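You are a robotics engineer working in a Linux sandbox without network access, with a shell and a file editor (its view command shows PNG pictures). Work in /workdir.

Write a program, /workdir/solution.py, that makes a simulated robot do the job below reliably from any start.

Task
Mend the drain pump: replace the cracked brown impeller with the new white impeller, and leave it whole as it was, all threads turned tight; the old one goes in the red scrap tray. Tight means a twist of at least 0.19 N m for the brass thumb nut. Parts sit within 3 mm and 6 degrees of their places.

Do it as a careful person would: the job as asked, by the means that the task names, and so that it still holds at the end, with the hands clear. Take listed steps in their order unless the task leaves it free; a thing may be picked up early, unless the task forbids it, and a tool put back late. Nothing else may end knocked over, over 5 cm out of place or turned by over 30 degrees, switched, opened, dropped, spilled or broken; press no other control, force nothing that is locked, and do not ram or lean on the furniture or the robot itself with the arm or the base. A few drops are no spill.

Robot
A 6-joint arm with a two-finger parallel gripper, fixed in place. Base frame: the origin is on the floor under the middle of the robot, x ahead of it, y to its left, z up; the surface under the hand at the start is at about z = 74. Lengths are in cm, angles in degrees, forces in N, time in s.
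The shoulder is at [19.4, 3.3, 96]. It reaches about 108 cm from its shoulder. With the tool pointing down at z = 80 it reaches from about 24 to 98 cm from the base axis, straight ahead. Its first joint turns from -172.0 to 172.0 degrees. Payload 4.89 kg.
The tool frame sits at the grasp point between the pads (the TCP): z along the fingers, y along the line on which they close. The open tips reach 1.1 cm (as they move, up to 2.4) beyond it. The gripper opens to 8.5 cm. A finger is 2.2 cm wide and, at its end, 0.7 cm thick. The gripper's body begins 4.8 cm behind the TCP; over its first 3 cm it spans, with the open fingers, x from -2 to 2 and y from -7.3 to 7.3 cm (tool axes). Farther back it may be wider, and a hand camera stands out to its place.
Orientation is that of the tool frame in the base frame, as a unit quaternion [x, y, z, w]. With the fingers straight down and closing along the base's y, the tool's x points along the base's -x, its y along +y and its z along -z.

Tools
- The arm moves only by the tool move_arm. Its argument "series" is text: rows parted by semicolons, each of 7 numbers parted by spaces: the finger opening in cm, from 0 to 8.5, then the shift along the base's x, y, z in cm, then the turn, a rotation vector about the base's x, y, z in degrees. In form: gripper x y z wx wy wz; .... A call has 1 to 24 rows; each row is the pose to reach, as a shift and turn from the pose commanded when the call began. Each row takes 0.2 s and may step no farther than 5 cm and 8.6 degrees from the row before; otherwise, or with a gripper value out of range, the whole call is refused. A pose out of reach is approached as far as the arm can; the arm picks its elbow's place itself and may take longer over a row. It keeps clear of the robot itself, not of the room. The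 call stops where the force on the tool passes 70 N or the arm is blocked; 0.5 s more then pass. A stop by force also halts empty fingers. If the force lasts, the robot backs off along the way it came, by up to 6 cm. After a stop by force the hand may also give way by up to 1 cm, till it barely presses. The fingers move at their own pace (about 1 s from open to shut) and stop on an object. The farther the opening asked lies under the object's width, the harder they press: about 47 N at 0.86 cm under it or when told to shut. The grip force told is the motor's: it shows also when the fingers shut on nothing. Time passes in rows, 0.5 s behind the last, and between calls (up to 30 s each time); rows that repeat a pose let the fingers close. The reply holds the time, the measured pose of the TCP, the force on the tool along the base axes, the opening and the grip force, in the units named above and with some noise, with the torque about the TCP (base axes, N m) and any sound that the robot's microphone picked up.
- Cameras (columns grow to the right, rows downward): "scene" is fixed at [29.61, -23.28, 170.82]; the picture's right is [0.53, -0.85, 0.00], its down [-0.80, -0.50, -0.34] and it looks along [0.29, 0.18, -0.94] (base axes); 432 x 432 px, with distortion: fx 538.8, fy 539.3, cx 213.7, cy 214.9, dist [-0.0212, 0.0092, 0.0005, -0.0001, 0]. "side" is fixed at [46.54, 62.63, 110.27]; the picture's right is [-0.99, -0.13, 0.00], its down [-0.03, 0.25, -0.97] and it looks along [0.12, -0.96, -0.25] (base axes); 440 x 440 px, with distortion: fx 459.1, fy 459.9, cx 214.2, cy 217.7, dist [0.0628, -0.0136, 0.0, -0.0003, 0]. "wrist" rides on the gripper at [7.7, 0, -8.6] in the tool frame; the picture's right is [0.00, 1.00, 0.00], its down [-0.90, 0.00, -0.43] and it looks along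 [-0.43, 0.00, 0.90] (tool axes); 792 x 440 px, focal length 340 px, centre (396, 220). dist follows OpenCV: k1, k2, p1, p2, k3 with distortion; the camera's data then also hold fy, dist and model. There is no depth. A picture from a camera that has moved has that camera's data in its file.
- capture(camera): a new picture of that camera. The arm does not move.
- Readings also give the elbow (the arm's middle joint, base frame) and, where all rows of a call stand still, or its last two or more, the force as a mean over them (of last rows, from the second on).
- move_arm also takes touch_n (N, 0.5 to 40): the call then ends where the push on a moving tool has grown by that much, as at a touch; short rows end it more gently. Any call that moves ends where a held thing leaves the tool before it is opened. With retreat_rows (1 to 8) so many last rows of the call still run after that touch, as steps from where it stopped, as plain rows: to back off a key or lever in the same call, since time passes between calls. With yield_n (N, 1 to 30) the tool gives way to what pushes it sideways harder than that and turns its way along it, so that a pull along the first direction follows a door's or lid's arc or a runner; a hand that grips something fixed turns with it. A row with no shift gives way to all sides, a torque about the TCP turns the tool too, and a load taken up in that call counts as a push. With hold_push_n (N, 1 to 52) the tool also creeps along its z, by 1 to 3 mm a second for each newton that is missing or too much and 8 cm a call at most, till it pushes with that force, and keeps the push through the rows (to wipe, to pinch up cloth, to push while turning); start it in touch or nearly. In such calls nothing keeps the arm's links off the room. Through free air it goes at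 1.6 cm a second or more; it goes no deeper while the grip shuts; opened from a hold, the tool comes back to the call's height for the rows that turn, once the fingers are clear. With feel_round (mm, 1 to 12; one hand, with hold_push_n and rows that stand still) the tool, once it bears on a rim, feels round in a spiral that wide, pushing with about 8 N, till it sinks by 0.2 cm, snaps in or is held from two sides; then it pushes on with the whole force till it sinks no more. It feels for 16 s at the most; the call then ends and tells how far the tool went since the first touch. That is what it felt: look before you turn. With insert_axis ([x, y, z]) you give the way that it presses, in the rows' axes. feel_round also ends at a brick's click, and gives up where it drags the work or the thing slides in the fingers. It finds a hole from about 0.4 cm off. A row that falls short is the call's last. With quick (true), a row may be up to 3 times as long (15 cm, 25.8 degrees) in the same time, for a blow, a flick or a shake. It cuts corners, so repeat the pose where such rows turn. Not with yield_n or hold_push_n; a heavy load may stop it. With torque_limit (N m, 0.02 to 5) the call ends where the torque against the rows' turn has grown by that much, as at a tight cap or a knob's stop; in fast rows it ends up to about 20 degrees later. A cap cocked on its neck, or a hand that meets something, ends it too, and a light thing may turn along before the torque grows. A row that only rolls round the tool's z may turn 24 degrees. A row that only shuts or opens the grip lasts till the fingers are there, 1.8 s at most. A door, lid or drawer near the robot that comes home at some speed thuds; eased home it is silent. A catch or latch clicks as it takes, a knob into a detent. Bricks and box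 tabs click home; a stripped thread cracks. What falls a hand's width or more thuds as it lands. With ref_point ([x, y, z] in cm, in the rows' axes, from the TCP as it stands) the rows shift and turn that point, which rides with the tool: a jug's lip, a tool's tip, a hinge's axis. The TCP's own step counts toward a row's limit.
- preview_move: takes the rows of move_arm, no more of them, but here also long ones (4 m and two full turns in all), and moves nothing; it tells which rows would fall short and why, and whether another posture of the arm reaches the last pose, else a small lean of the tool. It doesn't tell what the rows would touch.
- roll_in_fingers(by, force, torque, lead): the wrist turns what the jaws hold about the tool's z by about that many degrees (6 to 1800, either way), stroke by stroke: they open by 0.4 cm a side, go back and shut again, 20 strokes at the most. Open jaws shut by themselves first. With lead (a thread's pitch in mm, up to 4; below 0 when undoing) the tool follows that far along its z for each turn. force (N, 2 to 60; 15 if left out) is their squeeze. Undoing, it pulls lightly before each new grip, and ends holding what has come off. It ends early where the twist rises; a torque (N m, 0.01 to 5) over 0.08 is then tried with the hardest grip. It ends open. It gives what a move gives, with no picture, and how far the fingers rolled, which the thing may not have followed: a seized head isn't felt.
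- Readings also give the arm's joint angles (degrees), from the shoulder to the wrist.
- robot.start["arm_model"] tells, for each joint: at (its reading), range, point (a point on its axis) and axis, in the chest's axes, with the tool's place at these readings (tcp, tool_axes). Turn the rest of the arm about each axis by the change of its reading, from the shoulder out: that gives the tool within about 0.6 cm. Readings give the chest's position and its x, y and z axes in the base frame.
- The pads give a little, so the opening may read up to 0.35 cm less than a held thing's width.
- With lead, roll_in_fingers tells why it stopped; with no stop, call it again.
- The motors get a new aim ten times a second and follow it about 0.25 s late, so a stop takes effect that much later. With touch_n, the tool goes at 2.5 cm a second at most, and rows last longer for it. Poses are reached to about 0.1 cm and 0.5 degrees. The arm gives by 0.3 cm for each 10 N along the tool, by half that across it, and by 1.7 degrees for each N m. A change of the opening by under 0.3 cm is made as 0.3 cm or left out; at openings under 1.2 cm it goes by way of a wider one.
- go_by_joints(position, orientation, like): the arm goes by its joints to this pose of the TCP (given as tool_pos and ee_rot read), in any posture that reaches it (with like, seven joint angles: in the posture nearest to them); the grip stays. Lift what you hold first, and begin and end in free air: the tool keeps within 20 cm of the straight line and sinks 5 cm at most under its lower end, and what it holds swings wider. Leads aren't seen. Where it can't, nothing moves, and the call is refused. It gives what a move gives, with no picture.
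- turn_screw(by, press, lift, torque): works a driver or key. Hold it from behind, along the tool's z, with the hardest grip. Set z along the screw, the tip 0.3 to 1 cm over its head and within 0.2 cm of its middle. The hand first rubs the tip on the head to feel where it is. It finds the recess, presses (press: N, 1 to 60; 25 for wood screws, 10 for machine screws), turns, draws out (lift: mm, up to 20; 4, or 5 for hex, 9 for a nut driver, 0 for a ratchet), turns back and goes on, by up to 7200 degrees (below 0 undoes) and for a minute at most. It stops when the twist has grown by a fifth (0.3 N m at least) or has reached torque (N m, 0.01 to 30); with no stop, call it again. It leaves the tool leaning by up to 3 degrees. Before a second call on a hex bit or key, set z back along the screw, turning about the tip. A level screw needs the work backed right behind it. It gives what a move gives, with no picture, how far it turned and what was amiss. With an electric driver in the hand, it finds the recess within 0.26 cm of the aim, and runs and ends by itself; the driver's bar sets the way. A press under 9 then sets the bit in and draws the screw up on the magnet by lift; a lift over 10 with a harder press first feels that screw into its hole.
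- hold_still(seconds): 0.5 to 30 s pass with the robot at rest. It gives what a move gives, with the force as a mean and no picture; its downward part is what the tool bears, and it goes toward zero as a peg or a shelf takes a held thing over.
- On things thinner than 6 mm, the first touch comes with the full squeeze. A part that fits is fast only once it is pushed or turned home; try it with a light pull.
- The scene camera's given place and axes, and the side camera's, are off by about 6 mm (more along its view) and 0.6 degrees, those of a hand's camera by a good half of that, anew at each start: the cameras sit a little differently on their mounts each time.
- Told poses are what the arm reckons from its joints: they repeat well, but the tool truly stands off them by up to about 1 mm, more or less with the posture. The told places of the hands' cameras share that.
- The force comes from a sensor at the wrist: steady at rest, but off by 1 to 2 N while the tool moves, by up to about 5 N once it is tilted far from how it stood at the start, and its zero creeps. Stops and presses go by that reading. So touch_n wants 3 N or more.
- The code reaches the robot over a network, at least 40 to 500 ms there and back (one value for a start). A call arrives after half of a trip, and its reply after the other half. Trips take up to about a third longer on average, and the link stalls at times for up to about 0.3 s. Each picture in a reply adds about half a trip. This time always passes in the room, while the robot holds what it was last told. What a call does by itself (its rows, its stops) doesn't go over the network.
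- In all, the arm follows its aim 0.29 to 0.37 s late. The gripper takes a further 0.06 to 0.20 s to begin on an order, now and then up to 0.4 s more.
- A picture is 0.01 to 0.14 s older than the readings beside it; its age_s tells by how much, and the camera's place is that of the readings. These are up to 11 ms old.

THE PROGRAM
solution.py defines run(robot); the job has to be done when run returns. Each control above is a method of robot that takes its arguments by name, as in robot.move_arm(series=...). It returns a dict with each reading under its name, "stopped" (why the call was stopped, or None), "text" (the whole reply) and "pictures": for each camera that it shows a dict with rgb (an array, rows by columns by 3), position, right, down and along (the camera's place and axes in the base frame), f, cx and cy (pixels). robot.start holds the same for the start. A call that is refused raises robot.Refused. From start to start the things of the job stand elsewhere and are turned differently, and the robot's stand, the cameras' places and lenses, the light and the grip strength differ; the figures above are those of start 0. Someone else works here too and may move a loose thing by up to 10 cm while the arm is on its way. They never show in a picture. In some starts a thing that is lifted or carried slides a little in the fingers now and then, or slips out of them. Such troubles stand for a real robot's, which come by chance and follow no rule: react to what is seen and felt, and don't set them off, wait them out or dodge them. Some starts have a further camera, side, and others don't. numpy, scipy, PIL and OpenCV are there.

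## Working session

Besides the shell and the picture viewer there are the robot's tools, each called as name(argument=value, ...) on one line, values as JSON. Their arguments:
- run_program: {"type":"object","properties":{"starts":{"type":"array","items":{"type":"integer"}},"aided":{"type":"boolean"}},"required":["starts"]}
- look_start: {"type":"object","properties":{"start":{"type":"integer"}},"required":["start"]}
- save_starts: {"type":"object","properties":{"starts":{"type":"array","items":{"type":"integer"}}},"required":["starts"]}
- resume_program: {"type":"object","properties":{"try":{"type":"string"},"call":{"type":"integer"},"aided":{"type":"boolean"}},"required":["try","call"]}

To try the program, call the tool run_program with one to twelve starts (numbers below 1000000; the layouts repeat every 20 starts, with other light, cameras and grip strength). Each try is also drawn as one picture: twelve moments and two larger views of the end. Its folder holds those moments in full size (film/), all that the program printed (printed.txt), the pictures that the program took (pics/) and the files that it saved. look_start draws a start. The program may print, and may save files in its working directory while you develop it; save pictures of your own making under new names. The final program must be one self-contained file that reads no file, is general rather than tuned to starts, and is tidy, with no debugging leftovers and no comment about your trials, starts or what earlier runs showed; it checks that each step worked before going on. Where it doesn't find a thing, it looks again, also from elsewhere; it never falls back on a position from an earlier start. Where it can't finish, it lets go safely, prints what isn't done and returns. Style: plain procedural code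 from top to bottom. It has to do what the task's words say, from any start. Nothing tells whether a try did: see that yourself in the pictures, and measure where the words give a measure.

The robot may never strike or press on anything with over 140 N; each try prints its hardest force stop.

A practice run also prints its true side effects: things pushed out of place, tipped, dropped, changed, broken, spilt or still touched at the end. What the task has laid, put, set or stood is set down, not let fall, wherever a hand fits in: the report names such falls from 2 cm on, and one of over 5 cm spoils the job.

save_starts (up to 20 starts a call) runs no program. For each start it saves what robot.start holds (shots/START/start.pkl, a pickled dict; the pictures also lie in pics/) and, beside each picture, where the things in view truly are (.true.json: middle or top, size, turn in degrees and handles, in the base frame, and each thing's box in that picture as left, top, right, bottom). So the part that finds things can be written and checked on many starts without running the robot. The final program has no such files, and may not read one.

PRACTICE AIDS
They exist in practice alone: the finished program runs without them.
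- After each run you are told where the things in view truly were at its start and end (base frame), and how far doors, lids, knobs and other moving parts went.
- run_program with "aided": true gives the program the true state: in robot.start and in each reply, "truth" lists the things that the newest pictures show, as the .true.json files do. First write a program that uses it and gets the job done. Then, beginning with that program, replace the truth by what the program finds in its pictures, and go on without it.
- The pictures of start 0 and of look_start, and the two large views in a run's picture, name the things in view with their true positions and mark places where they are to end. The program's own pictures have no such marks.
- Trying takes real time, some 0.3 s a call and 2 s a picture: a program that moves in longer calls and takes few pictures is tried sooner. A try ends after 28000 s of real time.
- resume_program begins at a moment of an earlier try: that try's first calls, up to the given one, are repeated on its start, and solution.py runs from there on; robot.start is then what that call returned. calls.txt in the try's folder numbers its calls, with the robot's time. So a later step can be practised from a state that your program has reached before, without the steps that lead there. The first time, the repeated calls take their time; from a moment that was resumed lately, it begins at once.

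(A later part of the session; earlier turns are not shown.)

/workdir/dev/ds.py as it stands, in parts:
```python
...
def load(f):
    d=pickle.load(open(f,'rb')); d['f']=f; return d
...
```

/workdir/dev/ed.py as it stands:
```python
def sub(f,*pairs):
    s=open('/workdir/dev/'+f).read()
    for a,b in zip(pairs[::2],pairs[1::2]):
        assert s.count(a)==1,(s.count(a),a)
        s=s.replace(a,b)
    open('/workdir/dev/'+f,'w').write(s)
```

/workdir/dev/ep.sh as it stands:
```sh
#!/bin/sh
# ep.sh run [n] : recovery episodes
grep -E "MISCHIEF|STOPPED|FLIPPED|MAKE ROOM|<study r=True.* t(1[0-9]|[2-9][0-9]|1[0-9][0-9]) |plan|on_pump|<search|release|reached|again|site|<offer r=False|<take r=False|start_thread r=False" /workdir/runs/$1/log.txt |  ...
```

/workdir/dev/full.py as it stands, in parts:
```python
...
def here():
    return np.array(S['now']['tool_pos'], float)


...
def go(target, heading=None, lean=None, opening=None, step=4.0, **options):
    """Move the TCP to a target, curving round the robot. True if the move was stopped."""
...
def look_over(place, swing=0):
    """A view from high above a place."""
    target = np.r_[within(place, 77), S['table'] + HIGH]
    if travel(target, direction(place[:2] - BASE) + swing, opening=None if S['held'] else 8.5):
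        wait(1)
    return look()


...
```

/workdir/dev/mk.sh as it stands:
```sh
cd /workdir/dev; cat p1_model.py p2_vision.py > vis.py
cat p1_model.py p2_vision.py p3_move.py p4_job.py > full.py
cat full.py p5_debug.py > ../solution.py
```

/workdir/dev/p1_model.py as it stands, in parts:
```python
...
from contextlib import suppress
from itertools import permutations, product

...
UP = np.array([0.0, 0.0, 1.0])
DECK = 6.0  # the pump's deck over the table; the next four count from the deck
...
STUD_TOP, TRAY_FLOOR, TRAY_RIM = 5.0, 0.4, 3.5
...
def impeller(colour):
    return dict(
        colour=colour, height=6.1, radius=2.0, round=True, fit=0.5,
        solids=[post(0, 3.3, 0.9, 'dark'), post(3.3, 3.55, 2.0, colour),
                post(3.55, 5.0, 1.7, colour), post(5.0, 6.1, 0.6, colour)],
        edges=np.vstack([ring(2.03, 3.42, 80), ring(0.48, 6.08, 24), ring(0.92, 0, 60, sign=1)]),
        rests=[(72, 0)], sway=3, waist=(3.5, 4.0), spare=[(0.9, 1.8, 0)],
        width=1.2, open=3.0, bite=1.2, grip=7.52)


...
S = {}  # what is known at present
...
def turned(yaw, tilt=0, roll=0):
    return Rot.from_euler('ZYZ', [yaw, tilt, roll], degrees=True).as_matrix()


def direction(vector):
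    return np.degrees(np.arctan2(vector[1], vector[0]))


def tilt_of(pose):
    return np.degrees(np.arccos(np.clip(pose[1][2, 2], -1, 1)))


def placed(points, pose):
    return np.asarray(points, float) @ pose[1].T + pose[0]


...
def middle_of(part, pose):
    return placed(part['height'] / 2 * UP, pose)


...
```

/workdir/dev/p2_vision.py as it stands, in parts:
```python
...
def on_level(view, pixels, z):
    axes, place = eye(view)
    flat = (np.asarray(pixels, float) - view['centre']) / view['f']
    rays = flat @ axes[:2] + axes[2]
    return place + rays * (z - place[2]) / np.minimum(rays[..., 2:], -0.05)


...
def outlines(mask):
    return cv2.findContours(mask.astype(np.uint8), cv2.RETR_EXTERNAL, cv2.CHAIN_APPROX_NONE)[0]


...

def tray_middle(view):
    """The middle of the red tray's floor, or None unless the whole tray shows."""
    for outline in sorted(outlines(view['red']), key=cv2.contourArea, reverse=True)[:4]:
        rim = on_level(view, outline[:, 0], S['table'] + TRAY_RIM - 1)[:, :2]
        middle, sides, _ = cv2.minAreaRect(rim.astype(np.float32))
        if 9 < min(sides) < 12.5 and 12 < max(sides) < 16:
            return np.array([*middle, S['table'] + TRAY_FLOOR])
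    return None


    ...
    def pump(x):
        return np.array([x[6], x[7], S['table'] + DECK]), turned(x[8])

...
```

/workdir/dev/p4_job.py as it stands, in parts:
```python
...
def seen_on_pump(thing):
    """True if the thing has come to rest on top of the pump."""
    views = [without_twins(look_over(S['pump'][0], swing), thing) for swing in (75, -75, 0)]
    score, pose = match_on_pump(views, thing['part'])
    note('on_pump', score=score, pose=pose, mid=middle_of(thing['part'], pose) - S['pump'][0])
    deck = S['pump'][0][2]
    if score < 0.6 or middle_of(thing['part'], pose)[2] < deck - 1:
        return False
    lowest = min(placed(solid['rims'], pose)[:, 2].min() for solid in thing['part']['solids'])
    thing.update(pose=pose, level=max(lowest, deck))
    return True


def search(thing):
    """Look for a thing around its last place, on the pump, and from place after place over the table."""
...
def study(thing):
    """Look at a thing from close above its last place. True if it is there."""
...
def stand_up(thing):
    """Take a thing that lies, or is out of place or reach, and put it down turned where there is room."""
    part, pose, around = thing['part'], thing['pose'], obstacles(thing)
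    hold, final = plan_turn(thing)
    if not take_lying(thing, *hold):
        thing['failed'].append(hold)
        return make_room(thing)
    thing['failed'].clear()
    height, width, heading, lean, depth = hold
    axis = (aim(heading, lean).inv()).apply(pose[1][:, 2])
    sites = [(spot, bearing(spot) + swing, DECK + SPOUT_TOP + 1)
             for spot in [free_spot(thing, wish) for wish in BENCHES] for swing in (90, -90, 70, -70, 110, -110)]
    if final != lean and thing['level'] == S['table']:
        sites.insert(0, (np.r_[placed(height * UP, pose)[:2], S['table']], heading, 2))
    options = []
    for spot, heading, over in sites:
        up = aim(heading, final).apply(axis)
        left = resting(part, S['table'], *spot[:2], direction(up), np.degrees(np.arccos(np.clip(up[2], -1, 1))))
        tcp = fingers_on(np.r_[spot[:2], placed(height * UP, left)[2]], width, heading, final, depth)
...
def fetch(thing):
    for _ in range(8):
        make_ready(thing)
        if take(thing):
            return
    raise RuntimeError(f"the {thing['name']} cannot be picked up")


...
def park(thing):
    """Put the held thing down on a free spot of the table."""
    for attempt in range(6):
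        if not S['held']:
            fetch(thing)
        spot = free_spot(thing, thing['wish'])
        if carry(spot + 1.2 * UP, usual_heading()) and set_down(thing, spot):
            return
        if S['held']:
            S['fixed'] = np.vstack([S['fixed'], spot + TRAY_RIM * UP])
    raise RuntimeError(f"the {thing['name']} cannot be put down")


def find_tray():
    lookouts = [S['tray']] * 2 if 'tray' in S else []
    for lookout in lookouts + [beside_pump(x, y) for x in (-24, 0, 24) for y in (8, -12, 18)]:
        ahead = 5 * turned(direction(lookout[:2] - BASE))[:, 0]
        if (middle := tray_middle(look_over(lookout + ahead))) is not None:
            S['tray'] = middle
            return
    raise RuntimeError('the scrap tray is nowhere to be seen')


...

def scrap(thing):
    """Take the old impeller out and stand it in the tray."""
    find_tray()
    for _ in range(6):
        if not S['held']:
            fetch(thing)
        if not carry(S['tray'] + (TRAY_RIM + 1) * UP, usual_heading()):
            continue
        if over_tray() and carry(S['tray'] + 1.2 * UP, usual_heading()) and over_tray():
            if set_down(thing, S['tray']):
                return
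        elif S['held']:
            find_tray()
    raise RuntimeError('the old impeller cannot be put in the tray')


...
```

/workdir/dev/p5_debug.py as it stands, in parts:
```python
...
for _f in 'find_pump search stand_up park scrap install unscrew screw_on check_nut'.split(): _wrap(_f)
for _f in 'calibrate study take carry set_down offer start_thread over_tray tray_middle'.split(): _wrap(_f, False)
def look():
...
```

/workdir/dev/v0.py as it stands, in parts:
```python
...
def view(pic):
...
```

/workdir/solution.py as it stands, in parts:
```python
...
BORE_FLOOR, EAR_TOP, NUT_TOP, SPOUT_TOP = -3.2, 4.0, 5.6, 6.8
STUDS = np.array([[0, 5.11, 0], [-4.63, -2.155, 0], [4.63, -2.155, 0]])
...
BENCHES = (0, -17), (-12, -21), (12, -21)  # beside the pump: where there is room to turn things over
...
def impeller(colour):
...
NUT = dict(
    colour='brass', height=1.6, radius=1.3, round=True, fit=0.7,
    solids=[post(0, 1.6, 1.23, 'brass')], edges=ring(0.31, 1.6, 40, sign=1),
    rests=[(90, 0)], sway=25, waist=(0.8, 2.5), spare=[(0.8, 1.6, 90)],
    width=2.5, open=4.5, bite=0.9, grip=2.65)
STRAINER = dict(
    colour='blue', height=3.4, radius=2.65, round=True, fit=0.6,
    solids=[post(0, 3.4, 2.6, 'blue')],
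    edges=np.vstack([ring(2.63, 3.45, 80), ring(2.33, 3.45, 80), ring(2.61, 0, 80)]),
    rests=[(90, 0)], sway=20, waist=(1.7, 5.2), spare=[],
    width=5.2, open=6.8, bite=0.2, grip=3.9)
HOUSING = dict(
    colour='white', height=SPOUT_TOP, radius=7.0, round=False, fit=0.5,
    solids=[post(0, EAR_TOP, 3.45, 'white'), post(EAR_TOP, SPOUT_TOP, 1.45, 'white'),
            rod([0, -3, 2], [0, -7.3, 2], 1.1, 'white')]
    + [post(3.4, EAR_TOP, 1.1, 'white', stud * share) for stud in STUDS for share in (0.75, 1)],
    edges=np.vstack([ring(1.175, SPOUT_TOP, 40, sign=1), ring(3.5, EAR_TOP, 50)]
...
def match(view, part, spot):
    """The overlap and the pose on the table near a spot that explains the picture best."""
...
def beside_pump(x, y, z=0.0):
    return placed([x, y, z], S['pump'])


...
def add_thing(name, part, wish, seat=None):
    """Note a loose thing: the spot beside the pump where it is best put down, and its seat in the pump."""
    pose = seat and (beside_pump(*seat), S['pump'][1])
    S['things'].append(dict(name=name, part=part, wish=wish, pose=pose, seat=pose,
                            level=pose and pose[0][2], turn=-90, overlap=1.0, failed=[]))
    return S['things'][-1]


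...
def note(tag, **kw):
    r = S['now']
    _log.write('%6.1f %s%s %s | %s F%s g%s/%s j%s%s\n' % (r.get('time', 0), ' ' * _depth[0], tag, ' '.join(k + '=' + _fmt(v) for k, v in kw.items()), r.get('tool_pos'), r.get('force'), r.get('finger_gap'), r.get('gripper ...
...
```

View /tmp/a.png

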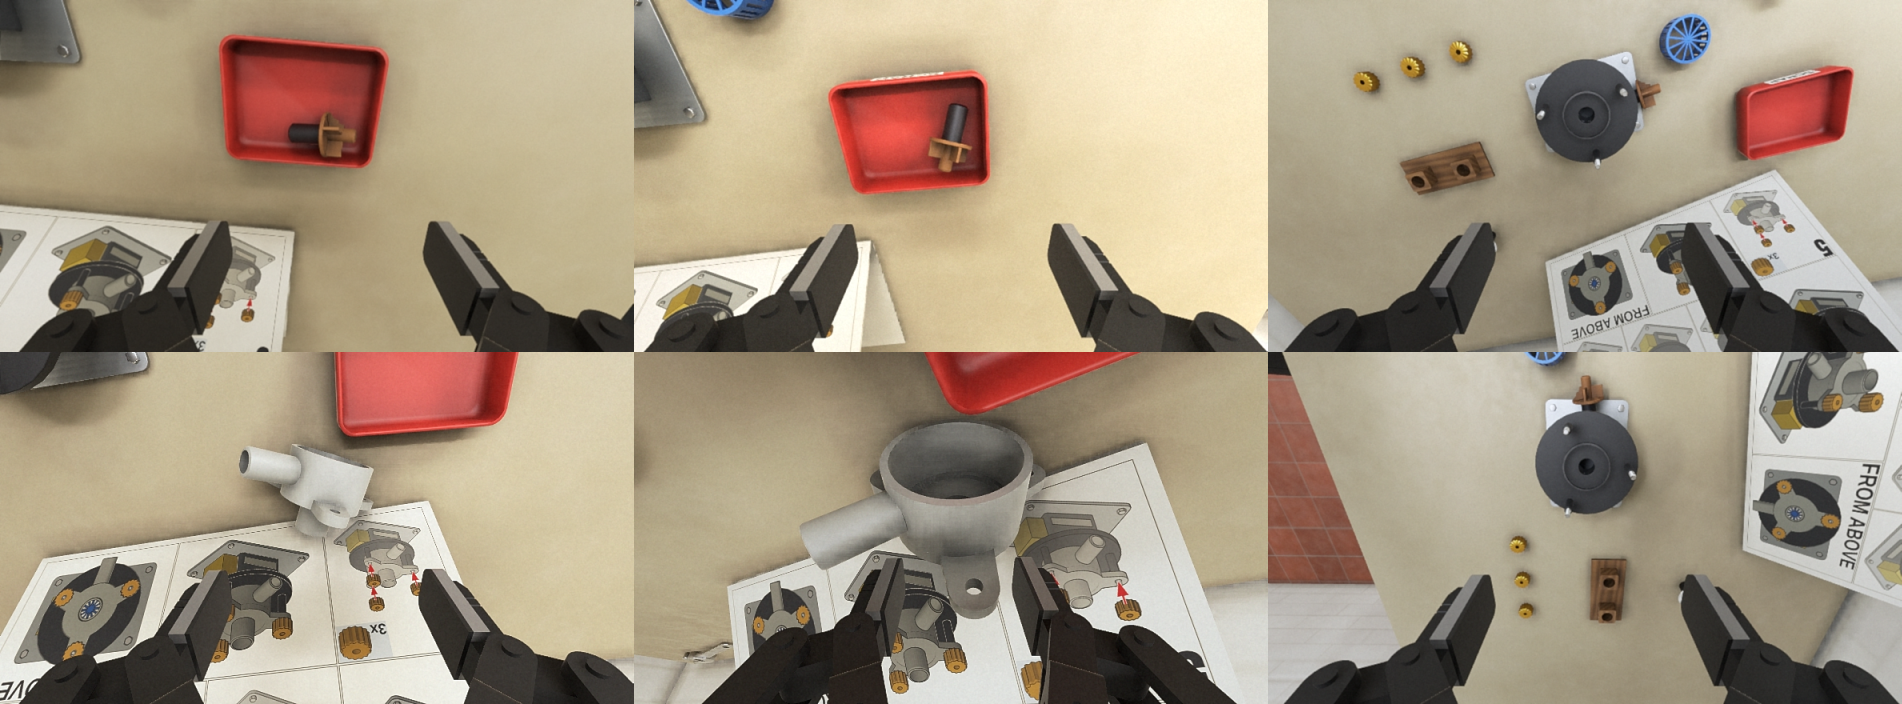

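```bash
cd /workdir/runs; for f in 01[3-8]*/log.txt; do awk -v f=$f '/>search/{n=$3" "$4} /on_pump/{print substr(f,1,11), n, $0}' $f; done | sed 's/  */ /g; s/|.*//; s/\[ /[/g' | awk '{s=$0; sub(/.*score=/,"",s); if (s+0>=0.55) print}' | sed 's/ | / /; s/pose=P(\[[^]]*\]//' | cut -c1-130; for f in 01[3-8]*/log.txt; do awk -v f=$f '/>search/{n=$3" "$4} /on_pump/{s=$3; sub(/score=/,"",s); if (s+0>=0.55) print substr(f,1,11), n, $0}' $f; done | sed 's/  */ /g; s/pose=P(\[[^]]*\]//' | cut -c1-110
```

```text
015_start22 a=(nut) 
015_start22 a=(housing) 
015_start22 a=(housing) 
015_start25 a=(strainer) 
015_start25 a=(strainer) 
015_start26 a=(nut) 
015_start27 a=(nut) 
015_start27 a=(nut) 
016_start20 a=(nut) 
016_start20 a=(new impeller) 597.7 on_pump score=0.69  t96 y32.5) mid=[-3.41 4.83 -3.71] 
016_start20 a=(new impeller) 679.5 on_pump score=0.70  t92 y38.7) mid=[-3.44 4.88 -3.79] 
016_start20 a=(new impeller) 707.1 on_pump score=0.69  t97 y64.0) mid=[-3.39 4.78 -3.67] 
016_start20 a=(new impeller) 737.5 on_pump score=0.69  t102 y25.1) mid=[-3.42 4.74 -3.72] 
016_start20 a=(new impeller) 818.9 on_pump score=0.69  t102 y65.6) mid=[-3.39 4.76 -3.71] 
016_start20 a=(new impeller) 848.8 on_pump score=0.69  t95 y42.5) mid=[-3.42 4.83 -3.73] 
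016_start20 a=(new impeller) 879.1 on_pump score=0.70  t84 y8.5) mid=[-3.54 5.03 -3.85] 
016_start20 a=(new impeller) 906.8 on_pump score=0.69  t98 y21.2) mid=[-3.38 4.78 -3.76] 
016_start20 a=(new impeller) 936.8 on_pump score=0.69  t102 y34.5) mid=[-3.45 4.76 -3.72] 
016_start20 a=(new impeller) 972.6 on_pump score=0.55  t108 y-94.1) mid=[4.06 1.01 3.21] 
016_start20 a=(new impeller) 1026.5 on_pump score=0.69  t94 y49.3) mid=[-3.4 4.84 -3.75] 
016_start20 a=(new impeller) 1051.1 on_pump score=0.69  t103 y150.1) mid=[-3.49 4.74 -3.7 ] 
016_start20 a=(new impeller) 1078.7 on_pump score=0.69  t104 y125.2) mid=[-3.39 4.76 -3.67] 
016_start22 a=(nut) 
016_start22 a=(housing) 
016_start26 a=(nut) 
016_start26 a=(old impeller) 531.0 on_pump score=0.91  t73 y-9.3) mid=[-0.44 -1.78 2.1 ] 
016_start26 a=(old impeller) 563.4 on_pump score=0.90  t74 y-2.2) mid=[-0.23 -1.91 2.13] 
016_start26 a=(old impeller) 598.7 on_pump score=0.91  t69 y-0.0) mid=[0.08 -2.02 1.71] 
016_start27 a=(housing) 
016_start29 a=(housing) 
016_start29 a=(housing) 
016_start30 a=(housing) 
016_start30 a=(old impeller) 637.8 on_pump score=0.92  t76 y14.7) mid=[-2.23 1.78 1.71] 
016_start30 a=(old impeller) 678.5 on_pump score=0.91  t76 y4.1) mid=[-2.24 1.7 1.87] 
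016_start30 a=(old impeller) 717.5 on_pump score=0.92  t76 y16.5) mid=[-2.21 1.7 1.88] 
016_start30 a=(old impeller) 757.7 on_pump score=0.92  t74 y17.7) mid=[-2.23 1.79 1.68] 
016_start30 a=(old impeller) 793.5 on_pump score=0.92  t76 y3.8) mid=[-2.23 1.7 1.88] 
016_start30 a=(old impeller) 834.7 on_pump score=0.92  t75 y10.1) mid=[-2.24 1.78 1.69] 
016_start30 a=(old impeller) 876.6 on_pump score=0.92  t77 y16.3) mid=[-2.21 1.7 1.9 ] 
016_start30 a=(old impeller) 915.6 on_pump score=0.92  t77 y14.6) mid=[-2.3 1.7 1.88] 
016_start30 a=(old impeller) 954.5 on_pump score=0.92  t76 y15.4) mid=[-2.24 1.77 1.73] 
016_start30 a=(old impeller) 995.1 on_pump score=0.92  t78 y14.5) mid=[-2.23 1.69 2.05] 
016_start30 a=(old impeller) 1035.8 on_pump score=0.92  t77 y-5.3) mid=[-2.22 1.7 1.9 ] 
016_start30 a=(old impeller) 1077.6 on_pump score=0.92  t75 y-0.2) mid=[-2.22 1.71 1.84] 
017_start23 a=(housing) 
017_start24 a=(strainer) 
017_start24 a=(strainer) 
017_start24 a=(strainer) 
017_start25 a=(housing) 
017_start25 a=(strainer) 
017_start27 a=(housing) 
017_start27 a=(strainer) 
017_start30 a=(strainer) 
017_start34 a=(housing) 
017_start35 a=(housing) 
017_start35 a=(housing) 
017_start35 a=(housing) 
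017_start35 a=(housing) 
017_start35 a=(housing) 
017_start35 a=(housing) 
017_start35 a=(housing) 
017_start35 a=(housing) 
017_start35 a=(housing) 
017_start35 a=(strainer) 
018_start21 a=(new impeller) 1043.6 on_pump score=0.70  t101 y89.3) mid=[-5.86 1.06 -3.74] 
018_start21 a=(new impeller) 1140.5 on_pump score=0.70  t98 y89.5) mid=[-5.84 1.08 -3.66] 
018_start21 a=(new impeller) 1210.5 on_pump score=0.69  t97 y-124.7) mid=[-5.78 1.11 -3.68] 
018_start27 a=(housing) 
018_start27 a=(new impeller) 577.1 on_pump score=0.89  t24 y-10.2) mid=[5.17 1.86 2.65] 
018_start27 a=(new impeller) 647.6 on_pump score=0.95  t71 y-5.7) mid=[-0.61 0.71 1.9 ] 
018_start27 a=(housing) 
018_start30 a=(strainer) 
018_start30 a=(old impeller) 937.6 on_pump score=0.82  t85 y52.1) mid=[-4.63 5.2 -3.82] 
018_start30 a=(old impeller) 980.4 on_pump score=0.82  t84 y57.3) mid=[-4.66 5.24 -3.85] 
018_start30 a=(old impeller) 1030.5 on_pump score=0.82  t85 y52.5) mid=[-4.65 5.24 -3.81] 
018_start30 a=(old impeller) 1081.4 on_pump score=0.82  t83 y56.1) mid=[-4.68 5.22 -3.87] 
018_start31 a=(new impeller) 625.0 on_pump score=0.95  t88 y87.4) mid=[0.78 0.03 1.65] 
018_start31 a=(new impeller) 663.3 on_pump score=0.95  t88 y89.1) mid=[0.78 0.03 1.65] 
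018_start31 a=(new impeller) 696.7 on_pump score=0.94  t87 y-60.5) mid=[0.7 0.04 1.92] 
018_start33 a=(housing) 
018_start34 a=(housing) 
015_start22 a=(housing) | 928.4 on_pump score=0.74  t48 y175.4) mid=[-6.57 1.08 2.48] | [64.01, 21.62, 105.05]
015_start22 a=(housing) | 990.5 on_pump score=0.85  t53 y-1.2) mid=[-7.22 2.67 2.66] | [64.03, 21.55, 105.01] 
016_start20 a=(new impeller) 597.7 on_pump score=0.69  t96 y32.5) mid=[-3.41 4.83 -3.71] | [55.51, -25.08, 105
016_start20 a=(new impeller) 679.5 on_pump score=0.70  t92 y38.7) mid=[-3.44 4.88 -3.79] | [55.49, -25.05, 105
016_start20 a=(new impeller) 707.1 on_pump score=0.69  t97 y64.0) mid=[-3.39 4.78 -3.67] | [55.54, -25.0, 105.
016_start20 a=(new impeller) 737.5 on_pump score=0.69  t102 y25.1) mid=[-3.42 4.74 -3.72] | [55.46, -25.01, 10
016_start20 a=(new impeller) 818.9 on_pump score=0.69  t102 y65.6) mid=[-3.39 4.76 -3.71] | [55.54, -25.05, 10
016_start20 a=(new impeller) 848.8 on_pump score=0.69  t95 y42.5) mid=[-3.42 4.83 -3.73] | [55.48, -25.13, 105
016_start20 a=(new impeller) 879.1 on_pump score=0.70  t84 y8.5) mid=[-3.54 5.03 -3.85] | [55.5, -25.02, 105.1
016_start20 a=(new impeller) 906.8 on_pump score=0.69  t98 y21.2) mid=[-3.38 4.78 -3.76] | [55.48, -25.14, 105
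016_start20 a=(new impeller) 936.8 on_pump score=0.69  t102 y34.5) mid=[-3.45 4.76 -3.72] | [55.48, -25.12, 10
016_start20 a=(new impeller) 972.6 on_pump score=0.55  t108 y-94.1) mid=[4.06 1.01 3.21] | [55.52, -25.06, 105
016_start20 a=(new impeller) 1026.5 on_pump score=0.69  t94 y49.3) mid=[-3.4 4.84 -3.75] | [55.5, -25.14, 105.
016_start20 a=(new impeller) 1051.1 on_pump score=0.69  t103 y150.1) mid=[-3.49 4.74 -3.7 ] | [55.5, -25.09, 1
016_start20 a=(new impeller) 1078.7 on_pump score=0.69  t104 y125.2) mid=[-3.39 4.76 -3.67] | [55.53, -25.06, 
016_start22 a=(housing) | 1165.9 on_pump score=0.85  t45 y-48.7) mid=[-7.21 2.11 2.7 ] | [64.06, 21.62, 105.02
016_start26 a=(old impeller) 531.0 on_pump score=0.91  t73 y-9.3) mid=[-0.44 -1.78 2.1 ] | [63.97, 21.48, 104.
016_start26 a=(old impeller) 563.4 on_pump score=0.90  t74 y-2.2) mid=[-0.23 -1.91 2.13] | [63.95, 21.46, 104.
016_start26 a=(old impeller) 598.7 on_pump score=0.91  t69 y-0.0) mid=[ 0.08 -2.02 1.71] | [63.97, 21.47, 105.
016_start29 a=(housing) | 818.2 on_pump score=0.84  t1 y-45.2) mid=[-0.1 -0. 3.69] | [67.45, 17.96, 105.0] F[-
016_start29 a=(housing) | 867.7 on_pump score=0.84  t2 y-45.2) mid=[-0.11 -0.08 3.69] | [67.53, 17.96, 104.99]
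016_start30 a=(old impeller) 637.8 on_pump score=0.92  t76 y14.7) mid=[-2.23 1.78 1.71] | [60.41, 32.19, 105.0
016_start30 a=(old impeller) 678.5 on_pump score=0.91  t76 y4.1) mid=[-2.24 1.7 1.87] | [60.45, 32.19, 105.04]
016_start30 a=(old impeller) 717.5 on_pump score=0.92  t76 y16.5) mid=[-2.21 1.7 1.88] | [60.47, 32.19, 105.03
016_start30 a=(old impeller) 757.7 on_pump score=0.92  t74 y17.7) mid=[-2.23 1.79 1.68] | [60.44, 32.12, 104.9
016_start30 a=(old impeller) 793.5 on_pump score=0.92  t76 y3.8) mid=[-2.23 1.7 1.88] | [60.46, 32.2, 105.11] 
016_start30 a=(old impeller) 834.7 on_pump score=0.92  t75 y10.1) mid=[-2.24 1.78 1.69] | [60.5, 32.2, 105.12]
016_start30 a=(old impeller) 876.6 on_pump score=0.92  t77 y16.3) mid=[-2.21 1.7 1.9 ] | [60.51, 32.15, 104.97
016_start30 a=(old impeller) 915.6 on_pump score=0.92  t77 y14.6) mid=[-2.3 1.7 1.88] | [60.52, 32.15, 105.07]
016_start30 a=(old impeller) 954.5 on_pump score=0.92  t76 y15.4) mid=[-2.24 1.77 1.73] | [60.39, 32.17, 105.0
016_start30 a=(old impeller) 995.1 on_pump score=0.92  t78 y14.5) mid=[-2.23 1.69 2.05] | [60.5, 32.13, 105.0]
016_start30 a=(old impeller) 1035.8 on_pump score=0.92  t77 y-5.3) mid=[-2.22 1.7 1.9 ] | [60.53, 32.17, 105.1
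016_start30 a=(old impeller) 1077.6 on_pump score=0.92  t75 y-0.2) mid=[-2.22 1.71 1.84] | [60.46, 32.15, 105.
017_start27 a=(strainer) | 612.9 on_pump score=0.96  t144 y-73.0) mid=[-4.65 2.35 3. ] | [60.41, 32.17, 105.04
017_start30 a=(strainer) | 576.5 on_pump score=0.97  t36 y-39.1) mid=[-5.5 1.77 2.5 ] | [60.42, 32.13, 105.07]
017_start35 a=(housing) | 440.9 on_pump score=0.72  t127 y-129.9) mid=[-5.49 -2.05 1.96] | [34.96, 55.45, 104.
017_start35 a=(housing) | 480.6 on_pump score=0.72  t127 y-129.9) mid=[-5.41 -2.13 2.11] | [34.99, 55.44, 104.
017_start35 a=(housing) | 523.6 on_pump score=0.73  t128 y-131.7) mid=[-5.41 -2.28 2.1 ] | [34.96, 55.47, 105.
017_start35 a=(housing) | 562.8 on_pump score=0.72  t129 y-131.4) mid=[-5.41 -2.13 2.11] | [34.98, 55.44, 105.
017_start35 a=(housing) | 600.6 on_pump score=0.72  t149 y176.9) mid=[-6.39 -1.4 1.41] | [35.05, 55.43, 105.06
017_start35 a=(housing) | 636.7 on_pump score=0.71  t132 y172.0) mid=[-6.43 -1.8 1.48] | [35.0, 55.47, 105.0] 
017_start35 a=(housing) | 670.7 on_pump score=0.71  t139 y179.6) mid=[-6.38 -2.02 1.65] | [35.01, 55.45, 104.9
017_start35 a=(housing) | 706.4 on_pump score=0.71  t128 y22.0) mid=[-5.54 -3.54 1.54] | [34.98, 55.45, 105.01
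018_start21 a=(new impeller) 1043.6 on_pump score=0.70  t101 y89.3) mid=[-5.86 1.06 -3.74] | [63.95, 21.65, 10
018_start21 a=(new impeller) 1140.5 on_pump score=0.70  t98 y89.5) mid=[-5.84 1.08 -3.66] | [63.97, 21.57, 105
018_start21 a=(new impeller) 1210.5 on_pump score=0.69  t97 y-124.7) mid=[-5.78 1.11 -3.68] | [63.98, 21.57, 1
018_start27 a=(new impeller) 577.1 on_pump score=0.89  t24 y-10.2) mid=[5.17 1.86 2.65] | [60.41, 32.09, 105.0
018_start27 a=(new impeller) 647.6 on_pump score=0.95  t71 y-5.7) mid=[-0.61 0.71 1.9 ] | [60.44, 32.17, 104.9
018_start27 a=(housing) | 896.7 on_pump score=0.82  t2 y-17.6) mid=[-0.07 0.08 3.56] | [60.45, 32.15, 104.96] 
018_start30 a=(old impeller) 937.6 on_pump score=0.82  t85 y52.1) mid=[-4.63 5.2 -3.82] | [60.46, 32.14, 105.0
018_start30 a=(old impeller) 980.4 on_pump score=0.82  t84 y57.3) mid=[-4.66 5.24 -3.85] | [60.39, 32.15, 105.
018_start30 a=(old impeller) 1030.5 on_pump score=0.82  t85 y52.5) mid=[-4.65 5.24 -3.81] | [60.51, 32.15, 105
018_start30 a=(old impeller) 1081.4 on_pump score=0.82  t83 y56.1) mid=[-4.68 5.22 -3.87] | [60.41, 32.19, 105
018_start31 a=(new impeller) 625.0 on_pump score=0.95  t88 y87.4) mid=[0.78 0.03 1.65] | [67.69, 32.17, 105.09
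018_start31 a=(new impeller) 663.3 on_pump score=0.95  t88 y89.1) mid=[0.78 0.03 1.65] | [67.58, 32.13, 105.05
018_start31 a=(new impeller) 696.7 on_pump score=0.94  t87 y-60.5) mid=[0.7 0.04 1.92] | [67.64, 32.21, 105.07
```

```bash
cd /workdir/dev; python - <<'E'
from ed import sub
sub('p1_model.py',"spare=[(0.9, 1.8, 0)]","spare=[(0.9, 1.8, 0), (6.3, 1.2, 0)]")
sub('p4_job.py','''    """True if the thing has come to rest on top of the pump."""''','''    """True if the thing has come to rest on top of the pump, or half under its deck."""''')
sub('p4_job.py',"""    deck = S['pump'][0][2]
    if score < 0.6 or middle_of(thing['part'], pose)[2] < deck - 1:
        return False
    lowest = min(placed(solid['rims'], pose)[:, 2].min() for solid in thing['part']['solids'])
    thing.update(pose=pose, level=max(lowest, deck))
""","""    on_deck = middle_of(thing['part'], pose)[2] > S['table'] + DECK - 1
    if score < (0.6 if on_deck else 0.77):
        return False
    lowest = min(placed(solid['rims'], pose)[:, 2].min() for solid in thing['part']['solids'])
    thing.update(pose=pose, level=max(lowest, S['table'] + (DECK if on_deck else 0.3)))
""")
sub('p4_job.py',"""    thing['failed'].clear()
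""","""    thing['failed'].clear()
    if S['table'] < thing['level'] < S['table'] + DECK - 1:  # draw it out from under the deck
        go(here() + 4 * turned(direction(here() - S['pump'][0]))[:, 0], step=0.5, touch_n=15)
""")
sub('p2_vision.py','''def tray_middle(view):
    """The middle of the red tray's floor, or None unless the whole tray shows."""
    for outline in sorted(outlines(view['red']), key=cv2.contourArea, reverse=True)[:4]:
        rim = on_level(view, outline[:, 0], S['table'] + TRAY_RIM - 1)[:, :2]
        middle, sides, _ = cv2.minAreaRect(rim.astype(np.float32))
        if 9 < min(sides) < 12.5 and 12 < max(sides) < 16:
            return np.array([*middle, S['table'] + TRAY_FLOOR])
    return None
''','''def tray_corners(view):
    """The corners of the red tray, or None unless the whole tray shows."""
    for outline in sorted(outlines(view['red']), key=cv2.contourArea, reverse=True)[:4]:
        rim = on_level(view, outline[:, 0], S['table'] + TRAY_RIM - 1)[:, :2]
        box = cv2.minAreaRect(rim.astype(np.float32))
        if 9 < min(box[1]) < 12.5 and 12 < max(box[1]) < 16:
            return cv2.boxPoints(box)
    return None
''')
sub('p4_job.py','''def find_tray():
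''','''def find_tray():
    """Note the middle of the tray's floor, and return its corners."""
''')
sub('p4_job.py','''        if (middle := tray_middle(look_over(lookout + ahead))) is not None:
            S['tray'] = middle
            return
''','''        if (corners := tray_corners(look_over(lookout + ahead))) is not None:
            S['tray'] = np.r_[corners.mean(axis=0), S['table'] + TRAY_FLOOR]
            return corners
''')
sub('p4_job.py','''def scrap(thing):
    """Take the old impeller out and stand it in the tray."""
    find_tray()
    for _ in range(6):
        if not S['held']:
            fetch(thing)
''','''def lies_in_tray(thing):
    """Look for a thing that has slipped. True if it lies in the tray with both of its ends."""
    if not study(thing):
        search(thing)
    corners = find_tray()
    ends = placed([0 * UP, thing['part']['height'] * UP], thing['pose'])
    return tilt_of(thing['pose']) > 10 and all(cv2.pointPolygonTest(corners, (x, y), True) > 0 for x, y, _ in ends)


def scrap(thing):
    """Take the old impeller out and stand it in the tray."""
    find_tray()
    for attempt in range(6):
        if not S['held']:
            if attempt and lies_in_tray(thing):
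                return
            fetch(thing)
''')
sub('p5_debug.py',"over_tray tray_middle","over_tray lies_in_tray")
E
sh mk.sh; for s in 30 34 21; do echo $s; grep -n "MISCHIEF old" ../runs/018_start$s/log.txt; grep "<park" ../runs/018_start$s/log.txt | cut -c1-90; done; head -3 ../runs/018_start30/calls.txt; awk '$0~/91[2-9]\.|92[0-2]\./' ../runs/018_start30/calls.txt | cut -c1-100| head -20
```

```text
30
209: 912.9   MISCHIEF old impeller  | [58.98, 35.1, 93.58] F[0.1, 0.9, -0.1] g1.2/43.7 j-24
 293.6 <park r=None pose=P([72.55  4.63 74.06] t0 y-0.1) | [72.5, 4.62, 79.65] F[0.4, -0.1
 404.1 <park r=None pose=P([67.59  9.57 74.06] t0 y-45.0) | [67.61, 9.6, 79.74] F[0.5, 1.1
 503.2 <park r=None pose=P([62.62 14.5  74.06] t0 y-45.0) | [62.62, 14.52, 79.75] F[0.3, 1
 532.3 <park r=None pose=P([33.56 40.59 74.06] t0 y-44.6) | [33.54, 40.61, 83.91] F[0.3, 0
 887.4 <park r=None pose=P([47.   38.5  74.06] t0 y0.1) | [47.04, 38.42, 80.93] F[-0.1, 0.
34
204:1082.1   MISCHIEF old impeller  | [60.84, 33.73, 93.69] F[0.0, 0.1, 0.4] g1.22/47.9 j-25
 188.1 <park r=None pose=P([ 83.   -13.19  74.12] t0 y-45.2) | [82.98, -13.17, 79.75] F[0.
 317.6 <park r=None pose=P([76.65 -9.63 74.12] t0 y-45.3) | [76.67, -9.62, 79.84] F[0.9, -
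 446.3 <park r=None pose=P([68.19 -3.93 74.12] t0 y-45.3) | [68.2, -3.92, 79.84] F[1.7, -0
1005.0 <park r=None pose=P([44.28 23.05 74.12] t0 y-45.1) | [44.37, 23.07, 83.89] F[-0.1, 
1047.1 <park r=None pose=P([57.   21.58 74.12] t0 y-45.1) | [57.02, 21.57, 81.0] F[-0.3, 1
21
76: 529.3   MISCHIEF old impeller  | [52.88, 42.29, 93.47] F[0.5, -0.3, 0.1] g1.21/34.7 j-15
91: 573.6   MISCHIEF old impeller  | [53.07, 42.52, 88.47] F[0.2, 0.0, -0.7] g1.21/34.6 j-15
 184.3 <park r=None pose=P([75.92 -5.99 74.01] t0 y-45.2) | [75.91, -5.96, 79.71] F[-0.2, 
 308.3 <park r=None pose=P([70.98 -1.03 74.01] t0 y-45.2) | [70.91, -1.01, 79.64] F[0.2, 0
 429.4 <park r=None pose=P([66.04  3.93 74.01] t0 y-45.2) | [66.03, 3.96, 79.64] F[0.4, 0.
 464.9 <park r=None pose=P([37.09 30.14 74.01] t0 y-45.3) | [37.02, 30.15, 83.78] F[0.4, 0
 498.4 <park r=None pose=P([49.81 28.7  74.01] t0 y-45.2) | [49.79, 28.7, 80.95] F[0.0, 0.
1 3.0 s move_arm
2 3.1 s capture
3 4.7 s move_arm
486 912.9 s move_arm
487 915.3 s move_arm
488 916.5 s move_arm
489 917.8 s move_arm
490 919.4 s move_arm
491 921.6 s move_arm
```

```bash
cd /workdir/dev; cat > mkr.py <<'E'
import sys,glob,pickle,re,numpy as np,os
os.system('sh mk.sh')
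D={}
for a in sys.argv[1:]:
    run,t=a.split(':'); t=float(t)
    fs=sorted(glob.glob(f'../runs/{run}/*.pkl')); d=pickle.load(open(fs[-1],'rb'))
    parks=[(np.array(m.group(2).split(),float).tolist(),float(m.group(3))) for l in open(f'../runs/{run}/log.txt') if (m:=re.match(r'\s*([\d.]+) <park r=None pose=P\(\[(.*?)\] t\d+ y([-\d.]+)',l)) and float(m.group(1))<t]
    D[t]=dict(mount=d['mount'].tolist(),table=d['table'],pump=[d['pump'][0].tolist(),d['pump'][1].tolist()],fixed=np.load(f'../runs/{run}/fixed.npy').round(1).tolist(),parks=parks)
    calls=[l.split() for l in open(f'../runs/{run}/calls.txt')]
    print(run,[c[:2] for c in calls if t-0.1<=float(c[1])<t+9])
open('../solution.py','a').write('''
_D = %r
def mend(todo):
    d = _D[min(_D, key=lambda t: abs(t - S['now']['time']))]
    S.update(mount=np.array(d['mount']), table=d['table'], pump=tuple(map(np.array, d['pump'])), opening=S['now']['finger_gap'])
    S['fixed'] = np.array(d['fixed']) @ S['pump'][1].T + S['pump'][0]
    things = [add_thing('nut', NUT, (28 - 7 * k, -11), [*stud[:2], EAR_TOP]) for k, stud in enumerate(STUDS)]
    things += [add_thing('housing', HOUSING, (-25, -13), [0, 0, 0]), add_thing('strainer', STRAINER, (-14, -5), [0, 0, 0])]
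    for th, (p, y) in zip(things, d['parks']): th.update(pose=(np.array(p), turned(y)), level=S['table'])
    old = add_thing('old impeller', impeller('brown'), BENCHES[0], [0, 0, BORE_FLOOR])
    S['tray'] = beside_pump(-27, 8)
    print('in tray', r := lies_in_tray(old))
    if not r: scrap(old)
''' % D)
E
sed -i 's/np.float64//' mkr.py; python mkr.py 018_start30:912.9 018_start34:1082.1 018_start21:573.6; sed -i 's/np.float64(/(/g' ../solution.py
```

```text
018_start30 [['486', '912.9'], ['487', '915.3'], ['488', '916.5'], ['489', '917.8'], ['490', '919.4'], ['491', '921.6']]
018_start34 [['501', '1082.1'], ['502', '1083.6'], ['503', '1085.1'], ['504', '1087.5'], ['505', '1089.3']]
018_start21 [['271', '573.6'], ['272', '575.2'], ['273', '576.7'], ['274', '578.1'], ['275', '579.7'], ['276', '581.4']]
```

resume_program(try="018_start30", call=490)

```text
start 30: the program ran to its end; ended at 1084 s after 97 calls; force stops 0; side effects: none; picture: runs/019_start30/film.png
truly, at the start (base frame, cm): new white impeller middle [88.8, 28.9, 77.0], turned 73.0 degrees; blue lint strainer middle [60.5, 32.2, 81.7], turned -45.0 degrees; grey pump housing middle [60.1, 31.8, 83.4], turned -45.0 degrees; brass thumb nut middle [64.1, 35.8, 84.8], turned -45.0 degrees; brass thumb nut middle [55.7, 33.9, 84.8], turned -45.0 degrees; brass thumb nut middle [62.2, 27.4, 84.8], turned -45.0 degrees; scrap top [47.0, 56.9, 74.4], turned -45.0 degrees; red scrap tray middle [47.0, 56.9, 75.7], turned -45.0 degrees
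truly, at the end (base frame, cm): new white impeller middle [88.8, 28.9, 77.0], turned 73.0 degrees; blue lint strainer middle [47.1, 38.4, 75.7], turned -66.0 degrees; grey pump housing middle [33.1, 40.2, 77.4], turned -45.0 degrees; brass thumb nut middle [72.6, 4.6, 74.8], turned -43.0 degrees; brass thumb nut middle [67.6, 9.6, 74.8], turned -34.0 degrees; brass thumb nut middle [62.6, 14.5, 74.8], turned -33.0 degrees; cracked brown impeller middle [47.1, 57.1, 77.4], turned -47.0 degrees; scrap top [47.0, 56.9, 74.4], turned -45.0 degrees; red scrap tray middle [47.0, 56.9, 75.7], turned -45.0 degrees; leaflet middle [76.9, 59.6, 87.3], turned -33.0 degrees
in tray False
The pump is mended.
t 1083.7
```

resume_program(try="018_start21", call=275)

```text
start 21: the program ran to its end; ended at 597 s after 11 calls; force stops 0; side effects: none; picture: runs/020_start21/film.png
truly, at the start (base frame, cm): new white impeller middle [78.7, 23.7, 77.0], turned -81.0 degrees; blue lint strainer middle [64.0, 21.6, 81.7], turned -45.0 degrees; grey pump housing middle [63.6, 21.1, 83.4], turned -45.0 degrees; brass thumb nut middle [67.6, 25.2, 84.8], turned -45.0 degrees; brass thumb nut middle [59.2, 23.3, 84.8], turned -45.0 degrees; brass thumb nut middle [65.7, 16.8, 84.8], turned -45.0 degrees; scrap top [50.6, 46.3, 74.4], turned -45.0 degrees; red scrap tray middle [50.6, 46.3, 75.7], turned -45.0 degrees
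truly, at the end (base frame, cm): new white impeller middle [78.7, 23.7, 77.0], turned -81.0 degrees; blue lint strainer middle [49.8, 28.7, 75.7], turned -45.0 degrees; grey pump housing middle [36.7, 29.7, 77.4], turned -45.0 degrees; brass thumb nut middle [75.9, -6.0, 74.8], turned -23.0 degrees; brass thumb nut middle [70.9, -1.1, 74.8], turned -23.0 degrees; brass thumb nut middle [66.1, 3.9, 74.8], turned -22.0 degrees; cracked brown impeller middle [50.9, 49.3, 76.2], turned -141.0 degrees; scrap top [50.4, 46.2, 74.4], turned -47.0 degrees; red scrap tray middle [50.4, 46.2, 75.7], turned -47.0 degrees; leaflet middle [82.5, 46.9, 87.3], turned -48.0 degrees
in tray True
The pump is mended.
t 597.0
```

```bash
cd /workdir/dev; sh mk.sh; cat > mkclean.py <<'E'
"""full.py without the note(...) calls -> ../solution.py"""
import ast, sys
src = open('full.py').read(); lines = src.split('\n'); drop = set()
for n in ast.walk(ast.parse(src)):
    if isinstance(n, ast.Expr) and isinstance(n.value, ast.Call) and getattr(n.value.func, 'id', '') == 'note':
        drop |= set(range(n.lineno - 1, n.end_lineno))
out = '\n'.join(l for i, l in enumerate(lines) if i not in drop)
tree = ast.parse(out); assert 'note(' not in out
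open(sys.argv[1] if len(sys.argv) > 1 else '../solution.py', 'w').write(out)
loads = {n.id for n in ast.walk(tree) if isinstance(n, ast.Name) and isinstance(n.ctx, ast.Load)}
for f in tree.body:
    if isinstance(f, ast.FunctionDef):
        if f.name not in loads and f.name != 'run': print('unused function', f.name)
        st = {n.id for n in ast.walk(f) if isinstance(n, ast.Name) and isinstance(n.ctx, ast.Store)} | {a.arg for a in f.args.args}
        ld = {n.id for n in ast.walk(f) if isinstance(n, ast.Name) and isinstance(n.ctx, ast.Load)}
        if st - ld - {'_'}: print('unused in', f.name, st - ld - {'_'})
    elif isinstance(f, ast.Assign):
        for n in ast.walk(f):
            if isinstance(n, ast.Name) and isinstance(n.ctx, ast.Store) and n.id not in loads: print('unused constant', n.id)
    elif isinstance(f, (ast.Import, ast.ImportFrom)):
        for a in f.names:
            if (a.asname or a.name) not in loads: print('unused import', a.name)
print(len(out.split('\n')), 'lines; longest', sorted((len(l), i + 1) for i, l in enumerate(out.split('\n')))[-6:])
E
python mkclean.py /tmp/clean.py; ./ep.sh 019_start30 20
```

```text
unused import product
unused in park {'attempt'}
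1332 lines; longest [(113, 938), (114, 316), (115, 887), (115, 1043), (118, 888), (120, 877)]
 935.0 on_pump score=0.83 pose=P([58.34 35.76 75.87] t84 y57.3) mid=[-4.66 5.24 -3.85] g8.48/0.1 j-12
 935.0 <search r=None pose=P([58.34 35.76 75.87] t84 y57.3) g8.48/0.1 j-12
 955.8 on_pump score=0.82 pose=P([58.35 35.68 76. ] t85 y53.8) mid=[-4.66 5.16 -3.81] g8.48/0.0 j-12
 955.8 <search r=None pose=P([58.35 35.68 76. ] t85 y53.8) g8.48/0.0 j-12
 955.8 plan plan=(13.18,(6.30,1.20,-32.91,7,1.10),7) g8.48/0.0 j-12
 966.1 again score=0.83 shift=[-0.15 0. 0. ] g3.44/0.0 j63
 970.4 reached short=[0.06 0.04 -0.03] g3.44/0.0 j62
 976.3 site cost=0.00 spot=[48.47 20.12 74.06] over=13.80 g1.2/43.7 j66
 995.3 release off=[0.04 0. 0.23] g1.15/44.2 j-94 STOP
1002.8 <study r=True pose=P([47.66 26.93 74.92] t72 y-84.4) g8.51/0.1 j-17
1002.8 plan plan=(0.56,(3.50,4.00,95.62,14,1.10),-58.00) g8.51/0.1 j-17
1014.1 again score=0.84 shift=[0. 0.15 0. ] g6.19/0.0 j-92
1018.2 reached short=[-0.03 0. -0. ] g6.19/0.1 j-90
1021.2 site cost=0.07 spot=[48.47 20.12 74.06] over=13.80 g3.92/42.1 j-90
1038.5 release off=[0.04 0.04 -0.05] g3.92/41.7 j-50 STOP
```

```bash
cd /workdir/dev; python - <<'E'
from ed import sub
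sub('p1_model.py',"from itertools import permutations, product","from itertools import permutations")
sub('p4_job.py',"""    \"\"\"Put the held thing down on a free spot of the table.\"\"\"
    for attempt in range(6):""","""    \"\"\"Put the held thing down on a free spot of the table.\"\"\"
    for _ in range(6):""")
E
sh mk.sh; python mkclean.py /tmp/clean.py; tail -5 ../solution.py; grep -c MISCHIEF ../solution.py
```

```text
1332 lines; longest [(113, 938), (114, 316), (115, 887), (115, 1043), (118, 888), (120, 877)]
_run = run
def run(robot):
    try: _run(robot)
    except Exception: print(traceback.format_exc()[-400:]); _log.write(traceback.format_exc()); _log.flush()
    print('t', S['now'].get('time'))
0
```

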